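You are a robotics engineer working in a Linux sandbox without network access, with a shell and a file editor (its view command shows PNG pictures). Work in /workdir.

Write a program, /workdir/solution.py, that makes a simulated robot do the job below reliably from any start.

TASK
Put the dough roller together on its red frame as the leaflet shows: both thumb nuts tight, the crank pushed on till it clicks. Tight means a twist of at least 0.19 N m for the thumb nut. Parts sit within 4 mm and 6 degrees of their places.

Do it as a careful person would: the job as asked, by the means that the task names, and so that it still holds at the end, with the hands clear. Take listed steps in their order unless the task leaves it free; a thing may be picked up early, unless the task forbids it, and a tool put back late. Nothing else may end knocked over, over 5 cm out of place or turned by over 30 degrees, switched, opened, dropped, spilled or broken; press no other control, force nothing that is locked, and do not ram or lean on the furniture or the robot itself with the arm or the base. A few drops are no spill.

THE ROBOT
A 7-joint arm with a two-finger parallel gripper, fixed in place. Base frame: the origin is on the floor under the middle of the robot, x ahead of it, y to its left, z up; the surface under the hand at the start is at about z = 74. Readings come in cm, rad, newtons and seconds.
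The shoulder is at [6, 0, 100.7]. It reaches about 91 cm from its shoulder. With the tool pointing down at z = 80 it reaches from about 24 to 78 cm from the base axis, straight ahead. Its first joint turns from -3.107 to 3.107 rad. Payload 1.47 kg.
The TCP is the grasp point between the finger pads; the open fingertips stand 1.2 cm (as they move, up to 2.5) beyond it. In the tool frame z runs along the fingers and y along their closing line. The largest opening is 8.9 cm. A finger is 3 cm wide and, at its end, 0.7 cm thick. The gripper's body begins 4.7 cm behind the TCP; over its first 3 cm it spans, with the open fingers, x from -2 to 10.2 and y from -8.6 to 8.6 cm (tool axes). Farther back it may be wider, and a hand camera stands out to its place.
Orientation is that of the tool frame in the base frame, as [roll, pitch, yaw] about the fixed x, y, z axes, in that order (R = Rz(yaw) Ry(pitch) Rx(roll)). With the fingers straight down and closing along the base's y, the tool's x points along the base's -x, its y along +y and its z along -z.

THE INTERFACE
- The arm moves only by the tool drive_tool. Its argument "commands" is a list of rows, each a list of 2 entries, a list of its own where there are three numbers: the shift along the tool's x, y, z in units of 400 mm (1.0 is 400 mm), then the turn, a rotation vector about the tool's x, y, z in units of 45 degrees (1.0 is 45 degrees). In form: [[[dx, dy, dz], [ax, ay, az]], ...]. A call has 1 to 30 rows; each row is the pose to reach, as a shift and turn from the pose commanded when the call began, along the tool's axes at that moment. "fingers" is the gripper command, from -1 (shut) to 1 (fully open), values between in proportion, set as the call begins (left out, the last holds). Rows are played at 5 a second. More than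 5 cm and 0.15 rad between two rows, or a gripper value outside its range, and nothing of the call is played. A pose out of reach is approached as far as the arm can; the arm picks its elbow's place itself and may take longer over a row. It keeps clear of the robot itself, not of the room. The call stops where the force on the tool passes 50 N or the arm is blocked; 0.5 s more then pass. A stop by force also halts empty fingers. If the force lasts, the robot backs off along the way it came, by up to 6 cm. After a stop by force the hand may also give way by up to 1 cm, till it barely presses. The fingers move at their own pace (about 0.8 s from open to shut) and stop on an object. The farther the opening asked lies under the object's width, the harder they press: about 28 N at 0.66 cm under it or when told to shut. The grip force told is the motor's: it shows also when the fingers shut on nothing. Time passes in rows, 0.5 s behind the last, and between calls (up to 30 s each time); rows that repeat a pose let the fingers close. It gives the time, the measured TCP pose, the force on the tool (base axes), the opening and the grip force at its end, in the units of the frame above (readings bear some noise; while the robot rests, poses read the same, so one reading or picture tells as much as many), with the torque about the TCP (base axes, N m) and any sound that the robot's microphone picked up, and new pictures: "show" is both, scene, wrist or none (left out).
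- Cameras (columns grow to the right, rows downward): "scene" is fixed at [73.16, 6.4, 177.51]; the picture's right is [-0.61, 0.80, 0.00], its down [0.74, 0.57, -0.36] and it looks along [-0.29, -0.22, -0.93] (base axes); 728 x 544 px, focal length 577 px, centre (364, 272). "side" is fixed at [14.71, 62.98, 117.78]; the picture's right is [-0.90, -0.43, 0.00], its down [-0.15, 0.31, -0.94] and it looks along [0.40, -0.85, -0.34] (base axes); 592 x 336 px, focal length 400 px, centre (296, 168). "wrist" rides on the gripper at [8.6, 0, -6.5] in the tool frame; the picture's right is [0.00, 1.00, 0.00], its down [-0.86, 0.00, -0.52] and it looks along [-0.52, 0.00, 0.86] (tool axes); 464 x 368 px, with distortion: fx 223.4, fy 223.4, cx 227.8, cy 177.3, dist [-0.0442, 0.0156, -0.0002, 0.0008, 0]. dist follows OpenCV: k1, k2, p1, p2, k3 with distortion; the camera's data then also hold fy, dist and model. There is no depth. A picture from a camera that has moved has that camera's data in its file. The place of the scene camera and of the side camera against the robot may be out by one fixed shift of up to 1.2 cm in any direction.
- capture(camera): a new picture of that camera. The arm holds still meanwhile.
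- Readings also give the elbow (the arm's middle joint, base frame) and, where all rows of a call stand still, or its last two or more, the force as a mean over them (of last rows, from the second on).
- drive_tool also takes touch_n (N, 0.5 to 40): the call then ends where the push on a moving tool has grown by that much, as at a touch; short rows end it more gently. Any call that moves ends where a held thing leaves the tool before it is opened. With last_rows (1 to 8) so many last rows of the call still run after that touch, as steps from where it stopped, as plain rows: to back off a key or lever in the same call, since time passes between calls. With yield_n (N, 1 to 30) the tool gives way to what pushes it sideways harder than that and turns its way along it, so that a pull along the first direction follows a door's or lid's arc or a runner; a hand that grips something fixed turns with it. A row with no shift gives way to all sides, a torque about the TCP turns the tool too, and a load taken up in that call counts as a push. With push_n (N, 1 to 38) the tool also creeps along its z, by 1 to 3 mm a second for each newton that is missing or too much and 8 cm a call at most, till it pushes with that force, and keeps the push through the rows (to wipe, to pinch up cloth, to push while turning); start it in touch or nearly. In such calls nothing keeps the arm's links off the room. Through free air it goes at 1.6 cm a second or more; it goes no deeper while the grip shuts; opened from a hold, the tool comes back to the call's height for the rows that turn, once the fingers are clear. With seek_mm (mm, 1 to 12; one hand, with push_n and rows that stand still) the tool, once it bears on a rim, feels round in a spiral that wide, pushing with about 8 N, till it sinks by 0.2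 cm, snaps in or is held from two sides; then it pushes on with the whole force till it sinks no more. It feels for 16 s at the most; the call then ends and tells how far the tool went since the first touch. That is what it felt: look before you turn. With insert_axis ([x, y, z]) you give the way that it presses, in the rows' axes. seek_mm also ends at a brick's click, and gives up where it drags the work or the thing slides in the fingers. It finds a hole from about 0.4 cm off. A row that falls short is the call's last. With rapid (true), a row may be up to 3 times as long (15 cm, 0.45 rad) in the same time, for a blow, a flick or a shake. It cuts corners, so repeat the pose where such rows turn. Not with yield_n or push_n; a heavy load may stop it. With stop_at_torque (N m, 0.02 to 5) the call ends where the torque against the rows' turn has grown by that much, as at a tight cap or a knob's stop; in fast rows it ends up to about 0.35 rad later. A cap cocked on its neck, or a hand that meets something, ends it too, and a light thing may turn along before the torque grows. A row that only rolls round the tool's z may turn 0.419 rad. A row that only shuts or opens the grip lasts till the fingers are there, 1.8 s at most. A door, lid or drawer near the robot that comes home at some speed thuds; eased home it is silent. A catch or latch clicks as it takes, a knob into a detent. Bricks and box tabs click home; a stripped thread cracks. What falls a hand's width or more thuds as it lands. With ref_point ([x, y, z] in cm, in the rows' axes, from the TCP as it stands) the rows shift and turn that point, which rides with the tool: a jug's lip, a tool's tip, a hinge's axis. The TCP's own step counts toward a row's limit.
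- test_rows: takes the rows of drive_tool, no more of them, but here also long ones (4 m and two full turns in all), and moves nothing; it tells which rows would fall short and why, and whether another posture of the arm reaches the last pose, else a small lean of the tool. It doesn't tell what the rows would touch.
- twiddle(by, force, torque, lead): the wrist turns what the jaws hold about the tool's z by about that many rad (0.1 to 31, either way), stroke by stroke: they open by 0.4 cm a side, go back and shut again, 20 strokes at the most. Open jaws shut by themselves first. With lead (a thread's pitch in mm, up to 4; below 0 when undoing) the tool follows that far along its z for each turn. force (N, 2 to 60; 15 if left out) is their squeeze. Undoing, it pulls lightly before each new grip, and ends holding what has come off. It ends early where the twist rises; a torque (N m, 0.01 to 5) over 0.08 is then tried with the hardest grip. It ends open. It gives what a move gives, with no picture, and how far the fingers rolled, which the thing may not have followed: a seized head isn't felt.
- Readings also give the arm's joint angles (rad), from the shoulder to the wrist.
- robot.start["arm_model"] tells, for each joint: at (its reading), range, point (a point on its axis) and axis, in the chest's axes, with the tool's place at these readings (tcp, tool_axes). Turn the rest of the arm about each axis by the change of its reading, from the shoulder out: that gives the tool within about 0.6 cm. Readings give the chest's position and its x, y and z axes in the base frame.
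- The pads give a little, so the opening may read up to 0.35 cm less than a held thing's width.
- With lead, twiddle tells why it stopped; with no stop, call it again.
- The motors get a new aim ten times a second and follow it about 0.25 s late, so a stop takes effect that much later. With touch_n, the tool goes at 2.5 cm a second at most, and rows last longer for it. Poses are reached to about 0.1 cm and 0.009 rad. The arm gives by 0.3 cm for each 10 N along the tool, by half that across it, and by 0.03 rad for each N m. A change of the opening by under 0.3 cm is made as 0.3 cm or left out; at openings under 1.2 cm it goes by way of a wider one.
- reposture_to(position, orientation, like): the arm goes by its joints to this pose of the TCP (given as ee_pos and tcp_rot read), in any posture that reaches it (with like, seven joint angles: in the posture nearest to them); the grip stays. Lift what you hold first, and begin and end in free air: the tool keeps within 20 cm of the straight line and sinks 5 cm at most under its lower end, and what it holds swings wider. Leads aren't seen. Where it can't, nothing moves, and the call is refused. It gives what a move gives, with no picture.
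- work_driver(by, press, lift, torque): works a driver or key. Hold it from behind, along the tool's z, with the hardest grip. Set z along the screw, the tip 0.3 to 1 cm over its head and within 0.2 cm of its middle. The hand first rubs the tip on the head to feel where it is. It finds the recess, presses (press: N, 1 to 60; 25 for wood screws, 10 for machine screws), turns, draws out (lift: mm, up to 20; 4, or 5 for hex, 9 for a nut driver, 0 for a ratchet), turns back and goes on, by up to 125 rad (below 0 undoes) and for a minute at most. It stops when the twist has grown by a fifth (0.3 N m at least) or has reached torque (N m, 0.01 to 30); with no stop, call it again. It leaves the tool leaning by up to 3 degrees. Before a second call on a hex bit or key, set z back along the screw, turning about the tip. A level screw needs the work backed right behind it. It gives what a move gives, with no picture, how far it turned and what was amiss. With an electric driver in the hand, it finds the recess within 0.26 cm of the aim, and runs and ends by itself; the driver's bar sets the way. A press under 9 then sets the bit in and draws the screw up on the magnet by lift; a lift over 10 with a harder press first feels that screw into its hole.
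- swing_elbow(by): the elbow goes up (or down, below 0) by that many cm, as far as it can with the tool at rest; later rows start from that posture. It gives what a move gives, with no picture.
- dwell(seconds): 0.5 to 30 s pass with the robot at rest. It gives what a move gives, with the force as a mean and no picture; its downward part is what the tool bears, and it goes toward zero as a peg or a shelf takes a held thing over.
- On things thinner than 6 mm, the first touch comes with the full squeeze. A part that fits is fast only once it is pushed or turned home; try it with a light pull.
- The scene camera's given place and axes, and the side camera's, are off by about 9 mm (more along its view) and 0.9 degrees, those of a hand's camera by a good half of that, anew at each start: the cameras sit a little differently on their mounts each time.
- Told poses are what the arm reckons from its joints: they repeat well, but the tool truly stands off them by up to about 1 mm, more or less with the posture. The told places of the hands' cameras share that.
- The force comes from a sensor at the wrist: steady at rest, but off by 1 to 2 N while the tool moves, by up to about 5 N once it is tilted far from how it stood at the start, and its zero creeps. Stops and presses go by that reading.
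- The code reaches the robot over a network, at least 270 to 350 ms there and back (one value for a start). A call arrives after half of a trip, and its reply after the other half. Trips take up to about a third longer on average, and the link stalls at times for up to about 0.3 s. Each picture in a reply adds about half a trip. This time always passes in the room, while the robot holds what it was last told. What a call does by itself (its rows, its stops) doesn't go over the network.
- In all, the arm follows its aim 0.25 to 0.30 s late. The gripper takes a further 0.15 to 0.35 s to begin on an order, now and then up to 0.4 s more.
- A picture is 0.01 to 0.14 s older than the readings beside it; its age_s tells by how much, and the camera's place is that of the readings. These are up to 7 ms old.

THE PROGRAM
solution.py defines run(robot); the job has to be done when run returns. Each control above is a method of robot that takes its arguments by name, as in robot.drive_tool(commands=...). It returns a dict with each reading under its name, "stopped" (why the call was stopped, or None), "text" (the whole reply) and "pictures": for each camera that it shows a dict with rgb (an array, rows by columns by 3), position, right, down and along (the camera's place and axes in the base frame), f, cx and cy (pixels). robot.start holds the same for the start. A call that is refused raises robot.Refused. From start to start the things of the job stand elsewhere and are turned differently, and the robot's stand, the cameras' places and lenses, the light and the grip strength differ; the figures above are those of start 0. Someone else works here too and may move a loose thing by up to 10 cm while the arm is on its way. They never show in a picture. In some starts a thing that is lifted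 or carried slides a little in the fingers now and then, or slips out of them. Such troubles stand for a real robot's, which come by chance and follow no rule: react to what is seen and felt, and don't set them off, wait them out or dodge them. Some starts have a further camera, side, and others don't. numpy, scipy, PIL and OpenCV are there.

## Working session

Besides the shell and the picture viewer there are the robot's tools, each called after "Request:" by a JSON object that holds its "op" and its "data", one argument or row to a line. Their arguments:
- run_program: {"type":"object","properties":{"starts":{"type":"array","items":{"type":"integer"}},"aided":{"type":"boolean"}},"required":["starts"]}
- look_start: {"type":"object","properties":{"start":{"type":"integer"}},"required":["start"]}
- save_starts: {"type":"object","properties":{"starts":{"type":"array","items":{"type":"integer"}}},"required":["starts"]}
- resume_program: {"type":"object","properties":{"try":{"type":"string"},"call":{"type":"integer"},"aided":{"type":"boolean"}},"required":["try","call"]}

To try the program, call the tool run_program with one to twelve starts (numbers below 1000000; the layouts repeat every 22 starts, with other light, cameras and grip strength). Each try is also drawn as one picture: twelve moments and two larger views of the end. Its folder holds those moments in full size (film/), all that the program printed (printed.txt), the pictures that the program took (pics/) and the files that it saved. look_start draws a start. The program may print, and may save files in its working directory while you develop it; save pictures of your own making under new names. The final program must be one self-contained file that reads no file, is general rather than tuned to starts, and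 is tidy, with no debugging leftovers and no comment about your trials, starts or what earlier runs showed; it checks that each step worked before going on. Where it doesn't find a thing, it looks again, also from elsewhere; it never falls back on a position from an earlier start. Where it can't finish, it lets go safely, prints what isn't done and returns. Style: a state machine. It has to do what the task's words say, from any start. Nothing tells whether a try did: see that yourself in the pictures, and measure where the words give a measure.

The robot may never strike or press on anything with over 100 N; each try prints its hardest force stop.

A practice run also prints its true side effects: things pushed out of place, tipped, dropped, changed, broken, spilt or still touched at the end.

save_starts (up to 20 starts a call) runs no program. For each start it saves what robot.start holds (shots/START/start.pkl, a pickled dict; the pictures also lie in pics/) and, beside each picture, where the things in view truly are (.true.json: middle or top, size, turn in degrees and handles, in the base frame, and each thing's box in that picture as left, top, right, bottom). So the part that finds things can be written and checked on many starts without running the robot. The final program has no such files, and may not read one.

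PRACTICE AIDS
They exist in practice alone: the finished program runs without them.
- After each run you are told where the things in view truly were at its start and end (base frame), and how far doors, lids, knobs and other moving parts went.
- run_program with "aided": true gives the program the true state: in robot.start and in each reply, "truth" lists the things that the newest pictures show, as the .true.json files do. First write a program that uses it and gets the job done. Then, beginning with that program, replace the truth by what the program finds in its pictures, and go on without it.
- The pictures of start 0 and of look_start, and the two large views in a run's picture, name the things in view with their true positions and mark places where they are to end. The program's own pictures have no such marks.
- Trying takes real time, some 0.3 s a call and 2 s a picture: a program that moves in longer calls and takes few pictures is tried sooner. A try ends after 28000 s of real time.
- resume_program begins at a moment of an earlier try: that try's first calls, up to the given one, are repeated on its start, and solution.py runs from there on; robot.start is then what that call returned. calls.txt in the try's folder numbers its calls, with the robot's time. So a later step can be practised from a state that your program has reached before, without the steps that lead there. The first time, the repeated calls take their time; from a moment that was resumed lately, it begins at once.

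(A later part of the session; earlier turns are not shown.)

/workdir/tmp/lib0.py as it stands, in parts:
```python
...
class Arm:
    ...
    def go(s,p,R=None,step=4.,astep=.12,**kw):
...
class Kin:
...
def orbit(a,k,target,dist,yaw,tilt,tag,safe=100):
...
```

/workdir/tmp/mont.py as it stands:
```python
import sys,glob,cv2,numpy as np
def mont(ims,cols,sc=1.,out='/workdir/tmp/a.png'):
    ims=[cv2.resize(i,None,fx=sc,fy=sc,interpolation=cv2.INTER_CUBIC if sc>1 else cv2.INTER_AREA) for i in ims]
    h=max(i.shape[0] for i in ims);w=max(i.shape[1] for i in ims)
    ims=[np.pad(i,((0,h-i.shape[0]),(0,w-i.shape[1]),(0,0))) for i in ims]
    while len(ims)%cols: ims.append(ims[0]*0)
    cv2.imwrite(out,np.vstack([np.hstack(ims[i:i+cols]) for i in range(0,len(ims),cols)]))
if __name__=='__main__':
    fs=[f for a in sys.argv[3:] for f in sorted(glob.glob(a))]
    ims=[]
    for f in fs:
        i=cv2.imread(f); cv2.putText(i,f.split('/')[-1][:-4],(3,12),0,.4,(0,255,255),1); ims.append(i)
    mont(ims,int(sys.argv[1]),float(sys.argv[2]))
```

View /workdir/tmp/a.png

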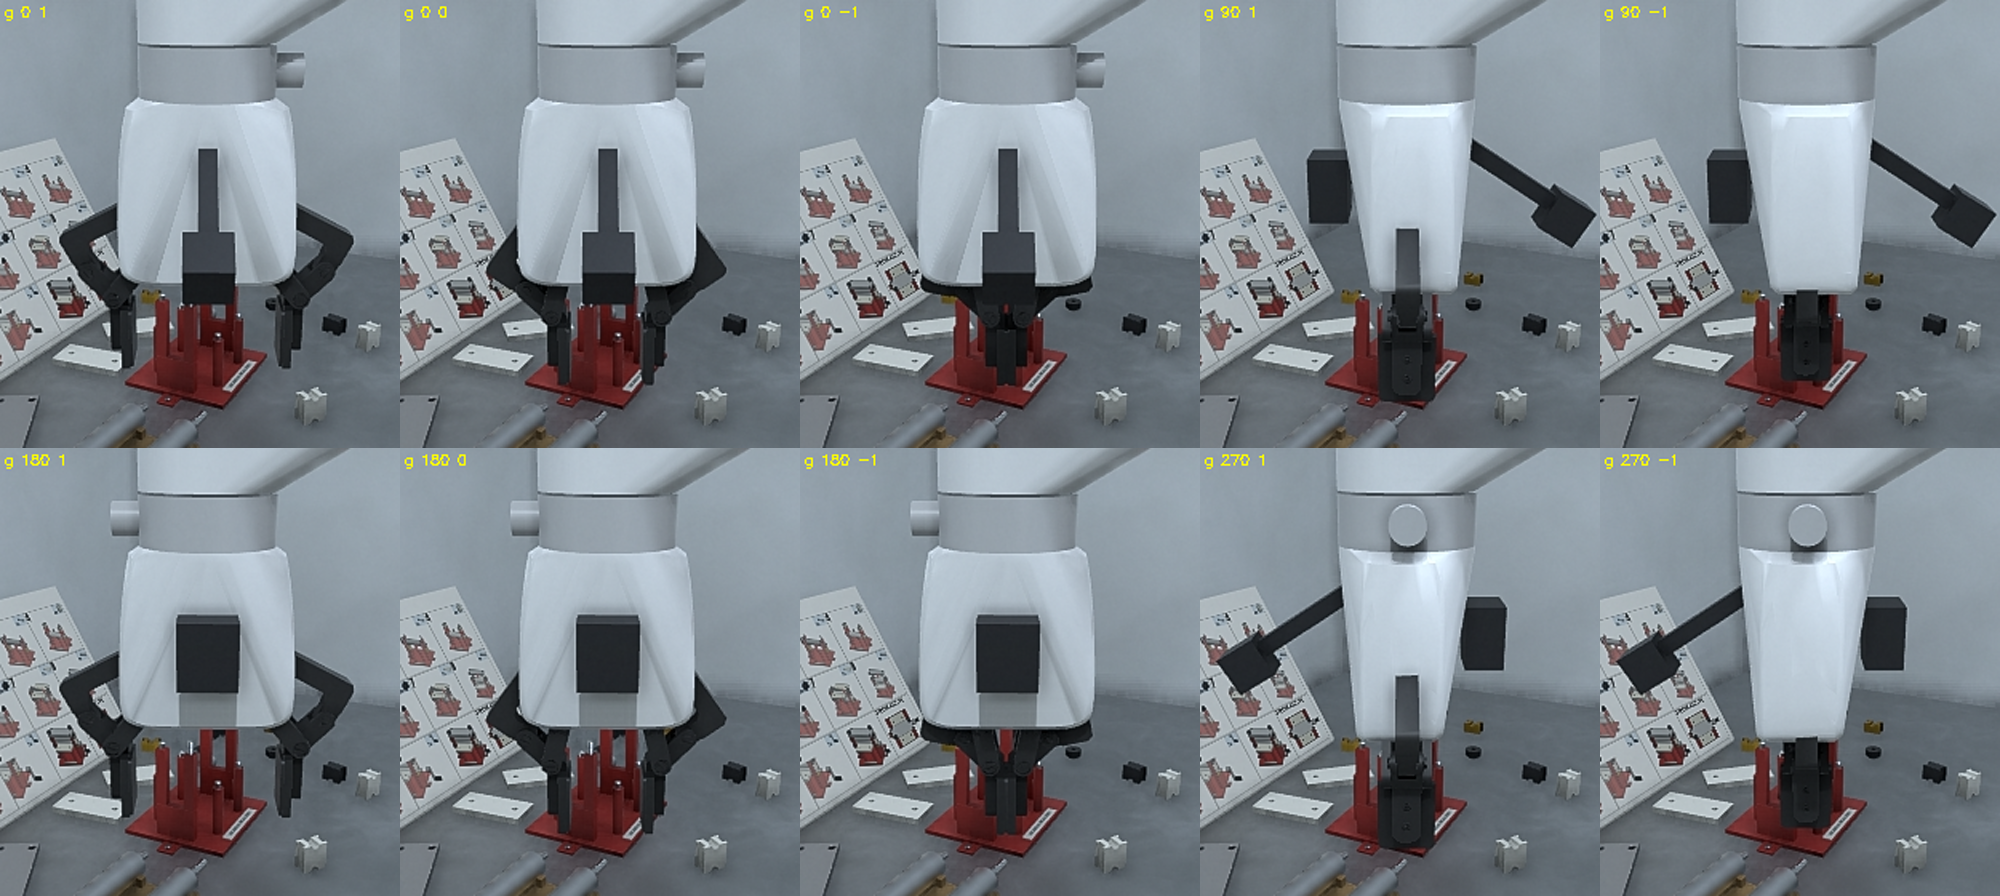

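View /workdir/tmp/b.png

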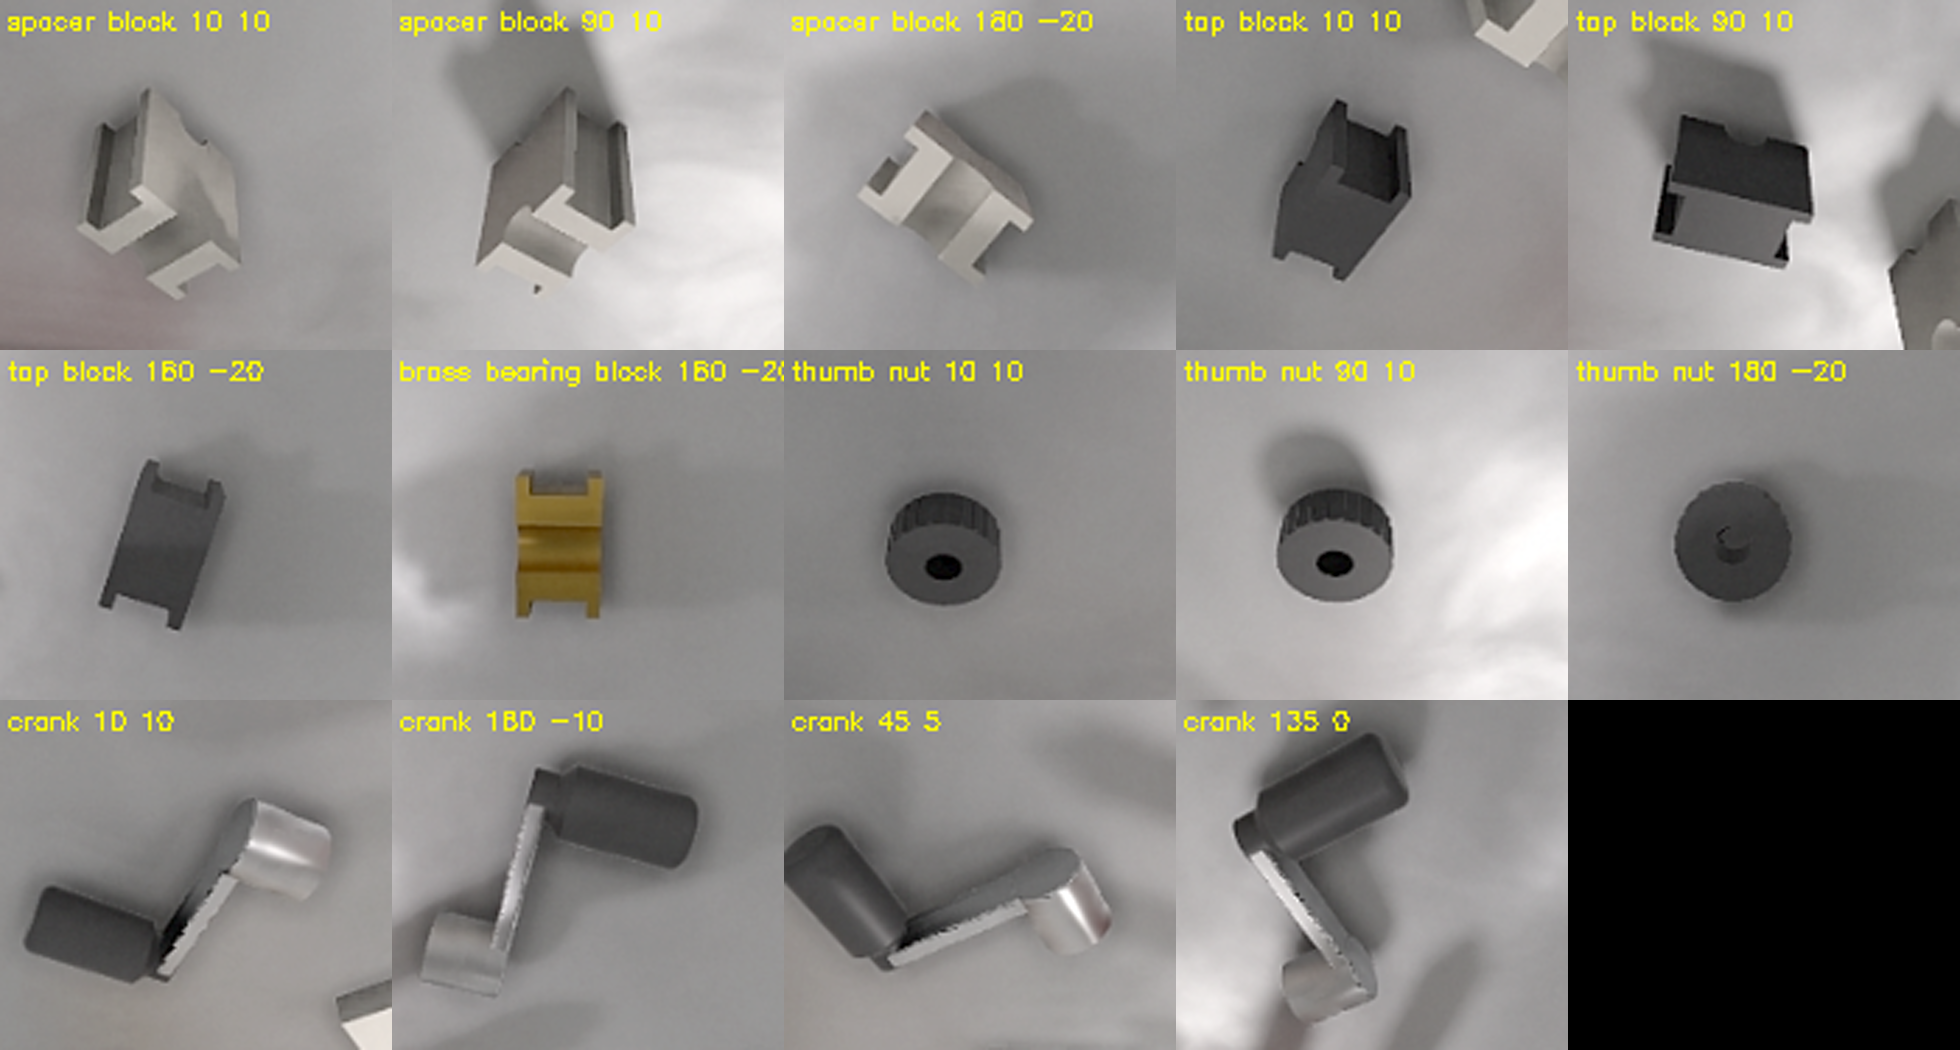

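View /workdir/tmp/c.png

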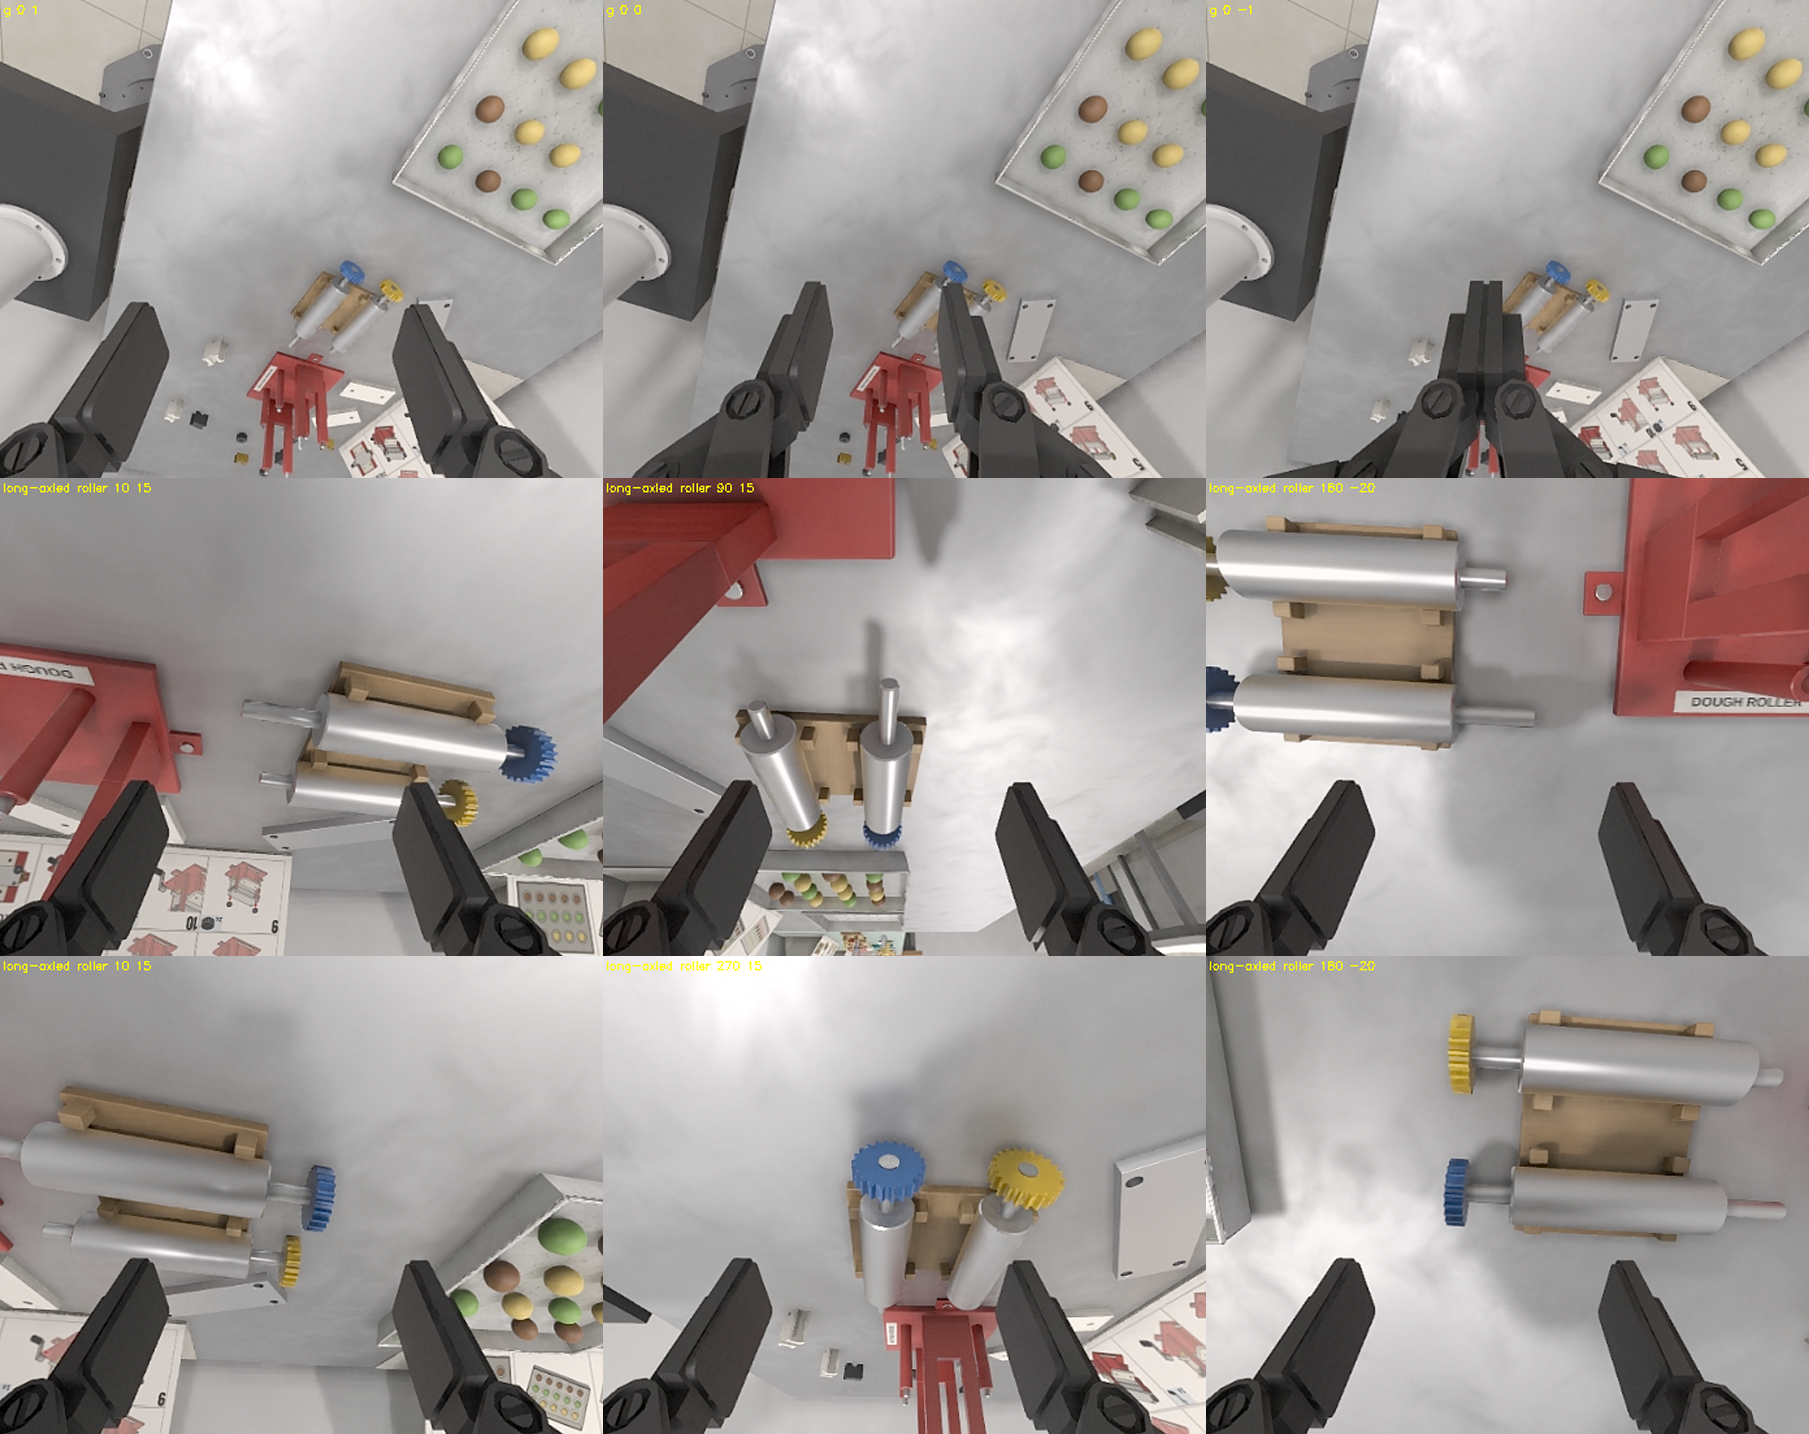

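```bash
cd /workdir; cat tmp/lib0.py > solution.py; cat >> solution.py <<'E'
def run(robot):
    a=Arm(robot); k=Kin(robot.start)
    c=np.array([55.8,-12.5,82])
    for yaw in (5,45,90,135,180,225,270,315):
        orbit(a,k,c,25,yaw,0,'f',96)
    for yaw in (315,270,180,90,5):
        orbit(a,k,c,28,yaw,-20 if yaw in (180,) else 10,'f',96)
    for yaw in (5,45,90,135,180,225,270):
        for y in (-6.5,6.5):
            orbit(a,k,c+[0,y,5.5],14.5,yaw,0,'top',93)
    orbit(a,k,c+[0,-6.5,3],19,10,30,'side',96)
    orbit(a,k,c+[0,-6.5,3],19,60,30,'side',96)
    orbit(a,k,c+[0,6.5,3],19,310,30,'side',96)
    orbit(a,k,c+[0,-6.5,5],16,180,-30,'side',96)
    orbit(a,k,c+[0,6.5,5],16,180,-30,'side',96)
    a.go([a.p[0],a.p[1],100])
    pickle.dump(a.log,open('log.pkl','wb'))
E
```

```text
(no output)
```

Request:
{"op": "run_program", "data": {
  "starts": [11]
}}

```text
start 11: the program ran to its end; ended at 163 s after 129 calls; force stops 0; side effects: none; picture: runs/007_start11/film.png
truly, at the start (base frame, cm): brass bearing block middle [74.1, -32.8, 74.9], turned -67.0 degrees; brass bearing block middle [58.0, -50.0, 74.9], turned -90.0 degrees; spacer block middle [38.2, -8.4, 75.7], turned 142.0 degrees; spacer block middle [36.3, -31.2, 75.7], turned 157.0 degrees; top block middle [42.3, -34.4, 75.2], turned -108.0 degrees; top block middle [66.7, -43.6, 75.2], turned -12.0 degrees; long-axled roller middle [49.4, 9.0, 76.4], turned -3.0 degrees; short-axled roller middle [56.4, 9.6, 76.4], turned -3.0 degrees; feed board middle [70.5, -9.2, 74.5], turned -175.0 degrees; feed board middle [70.0, -21.1, 74.5], turned 42.0 degrees; top plate middle [69.4, 10.8, 74.5], turned 119.0 degrees; crank middle [63.7, -32.3, 74.9], turned -15.0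 degrees; thumb nut middle [53.9, -38.6, 74.7], turned -83.0 degrees; thumb nut middle [66.7, -55.4, 74.7], turned -156.0 degrees
truly, at the end (base frame, cm): brass bearing block middle [74.1, -32.8, 74.9], turned -67.0 degrees; brass bearing block middle [58.0, -50.0, 74.9], turned -90.0 degrees; spacer block middle [38.2, -8.4, 75.7], turned 142.0 degrees; spacer block middle [36.3, -31.2, 75.7], turned 157.0 degrees; top block middle [42.3, -34.4, 75.2], turned -108.0 degrees; top block middle [66.7, -43.6, 75.2], turned -12.0 degrees; long-axled roller middle [49.4, 9.0, 76.4], turned -3.0 degrees; short-axled roller middle [56.4, 9.6, 76.4], turned -3.0 degrees; feed board middle [70.5, -9.2, 74.5], turned -175.0 degrees; feed board middle [70.0, -21.1, 74.5], turned 42.0 degrees; top plate middle [69.4, 10.8, 74.5], turned 119.0 degrees; crank middle [63.7, -32.3, 74.9], turned -15.0 degrees; thumb nut middle [53.9, -38.6, 74.7], turned -83.0 degrees; thumb nut middle [66.7, -55.4, 74.7], turned -156.0 degrees; roller rest middle [53.0, 9.3, 75.0], turned -93.0 degrees; leaflet middle [88.2, -13.5, 87.3], turned -90.0 degrees
 0.091, 0.117, 1.897, -0.206, 1.166, -1.478] 44.6 None
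jump [-0.29 -0.12  0.01  2.18  0.14  0.75 -0.37] [-0.253, -0.119, -0.024, 2.176, 0.127, 0.75, -0.353] 49.6 None
jump [-0.55  0.3   0.1   1.62  0.13  1.31  1.07] [-0.487, 0.298, 0.021, 1.607, 0.152, 1.318, 1.061] 54.9 None
jump [-0.3  -0.25 -0.04  2.31  0.08  0.93  2.67] [-0.312, -0.253, -0.028, 2.306, 0.077, 0.932, 2.674] 60.5 None
jump [-0.29  0.27 -0.07  1.8   0.02  1.08  2.68] [-0.318, 0.274, -0.042, 1.791, 0.01, 1.08, 2.688] 64.9 None
jump [-0.03  0.17 -0.09  1.93  0.02  1.04  2.93] [-0.023, 0.171, -0.096, 1.93, 0.016, 1.04, 2.925] 69.4 None
jump [-0.34  0.25 -0.    1.82  0.    1.07  2.01] [-0.321, 0.255, -0.026, 1.817, 0.005, 1.072, 2.004] 74.3 None
jump [-0.08  0.16 -0.03  1.95  0.    1.04  2.25] [-0.155, 0.161, 0.054, 1.941, -0.012, 1.042, 2.26] 79.3 None
jump [-0.42  0.23  0.08  1.86 -0.02  1.06  1.24] [-0.426, 0.227, 0.089, 1.857, -0.024, 1.059, 1.244] 85.0 None
jump [-0.15  0.13  0.05  1.98 -0.01  1.03  1.48] [-0.265, 0.134, 0.175, 1.976, -0.028, 1.033, 1.491] 89.9 None
jump [-0.31  0.21 -0.05  1.88  0.01  1.05  0.42] [-0.349, 0.208, -0.009, 1.881, 0.002, 1.056, 0.428] 95.7 None
jump [-0.04  0.11 -0.06  2.01  0.01  1.02  0.67] [-0.054, 0.112, -0.056, 2.005, 0.007, 1.028, 0.674] 100.5 None
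jump [-0.41  0.2   0.04  1.89 -0.01  1.05 -0.37] [-0.384, 0.204, 0.012, 1.885, -0.002, 1.054, -0.37] 106.3 None
jump [-0.13  0.1   0.01  2.02 -0.    1.02 -0.12] [-0.229, 0.103, 0.108, 2.016, -0.012, 1.025, -0.112] 111.2 None
jump [-0.31  0.22 -0.08  1.86  0.02  1.06 -1.18] [-0.33, 0.227, -0.059, 1.855, 0.017, 1.063, -1.178] 117.2 None
jump [-0.22  0.12  0.08  2.   -0.01  1.03 -0.91] [-0.175, 0.115, 0.038, 2.0, -0.005, 1.026, -0.92] 121.3 None
jump [-0.38  0.25 -0.01  1.82  0.    1.07 -1.96] [-0.38, 0.248, -0.003, 1.827, 0.002, 1.063, -1.96] 126.3 None
jump [-0.11  0.14 -0.03  1.97  0.    1.03 -1.72] [-0.12, 0.136, -0.021, 1.972, 0.0, 1.028, -1.714] 130.4 None
jump [-0.47 -0.17 -0.04  2.4   0.6   0.58  2.  ] [-0.487, -0.171, -0.03, 2.395, 0.606, 0.586, 1.997] 138.3 None
jump [-0.74  0.25  0.06  1.81  0.54  1.23  1.19] [-0.707, 0.244, 0.026, 1.812, 0.545, 1.223, 1.189] 143.0 None
jump [ 0.06 -0.19  0.06  2.38 -0.64  0.75 -1.72] [0.012, -0.197, 0.105, 2.388, -0.63, 0.744, -1.726] 150.1 None
jump [-0.4  -0.16 -0.03  2.41  0.49  0.45 -0.83] [-0.36, -0.157, -0.07, 2.414, 0.483, 0.445, -0.827] 155.3 None
jump [-0.1  -0.29 -0.04  2.58  0.17  0.34 -0.28] [-0.105, -0.295, -0.03, 2.58, 0.162, 0.339, -0.271] 159.7 None
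```

```bash
cd /workdir; cat > tmp/lf.py <<'E'
import pickle,sys,cv2,numpy as np
sys.path.insert(0,'tmp')
from mont import mont
L=pickle.load(open('runs/007_start11/log.pkl','rb'))
def lab(i,t):
    i=np.ascontiguousarray(i);cv2.putText(i,t,(2,10),0,.3,(0,255,255),1);return i
g=lambda i:(255*(i/255.)**.65).astype('u1')
mont([lab(g(l['pictures']['wrist']['rgb'][70:280,125:335,::-1]),str(i)+l['tag']) for i,l in enumerate(L) if i in (13,14,15,17,18,19,27,28,29,30,31,25)],4,2.3,'tmp/b.png')
E
python3 tmp/lf.py
```

```text
(no output)
```

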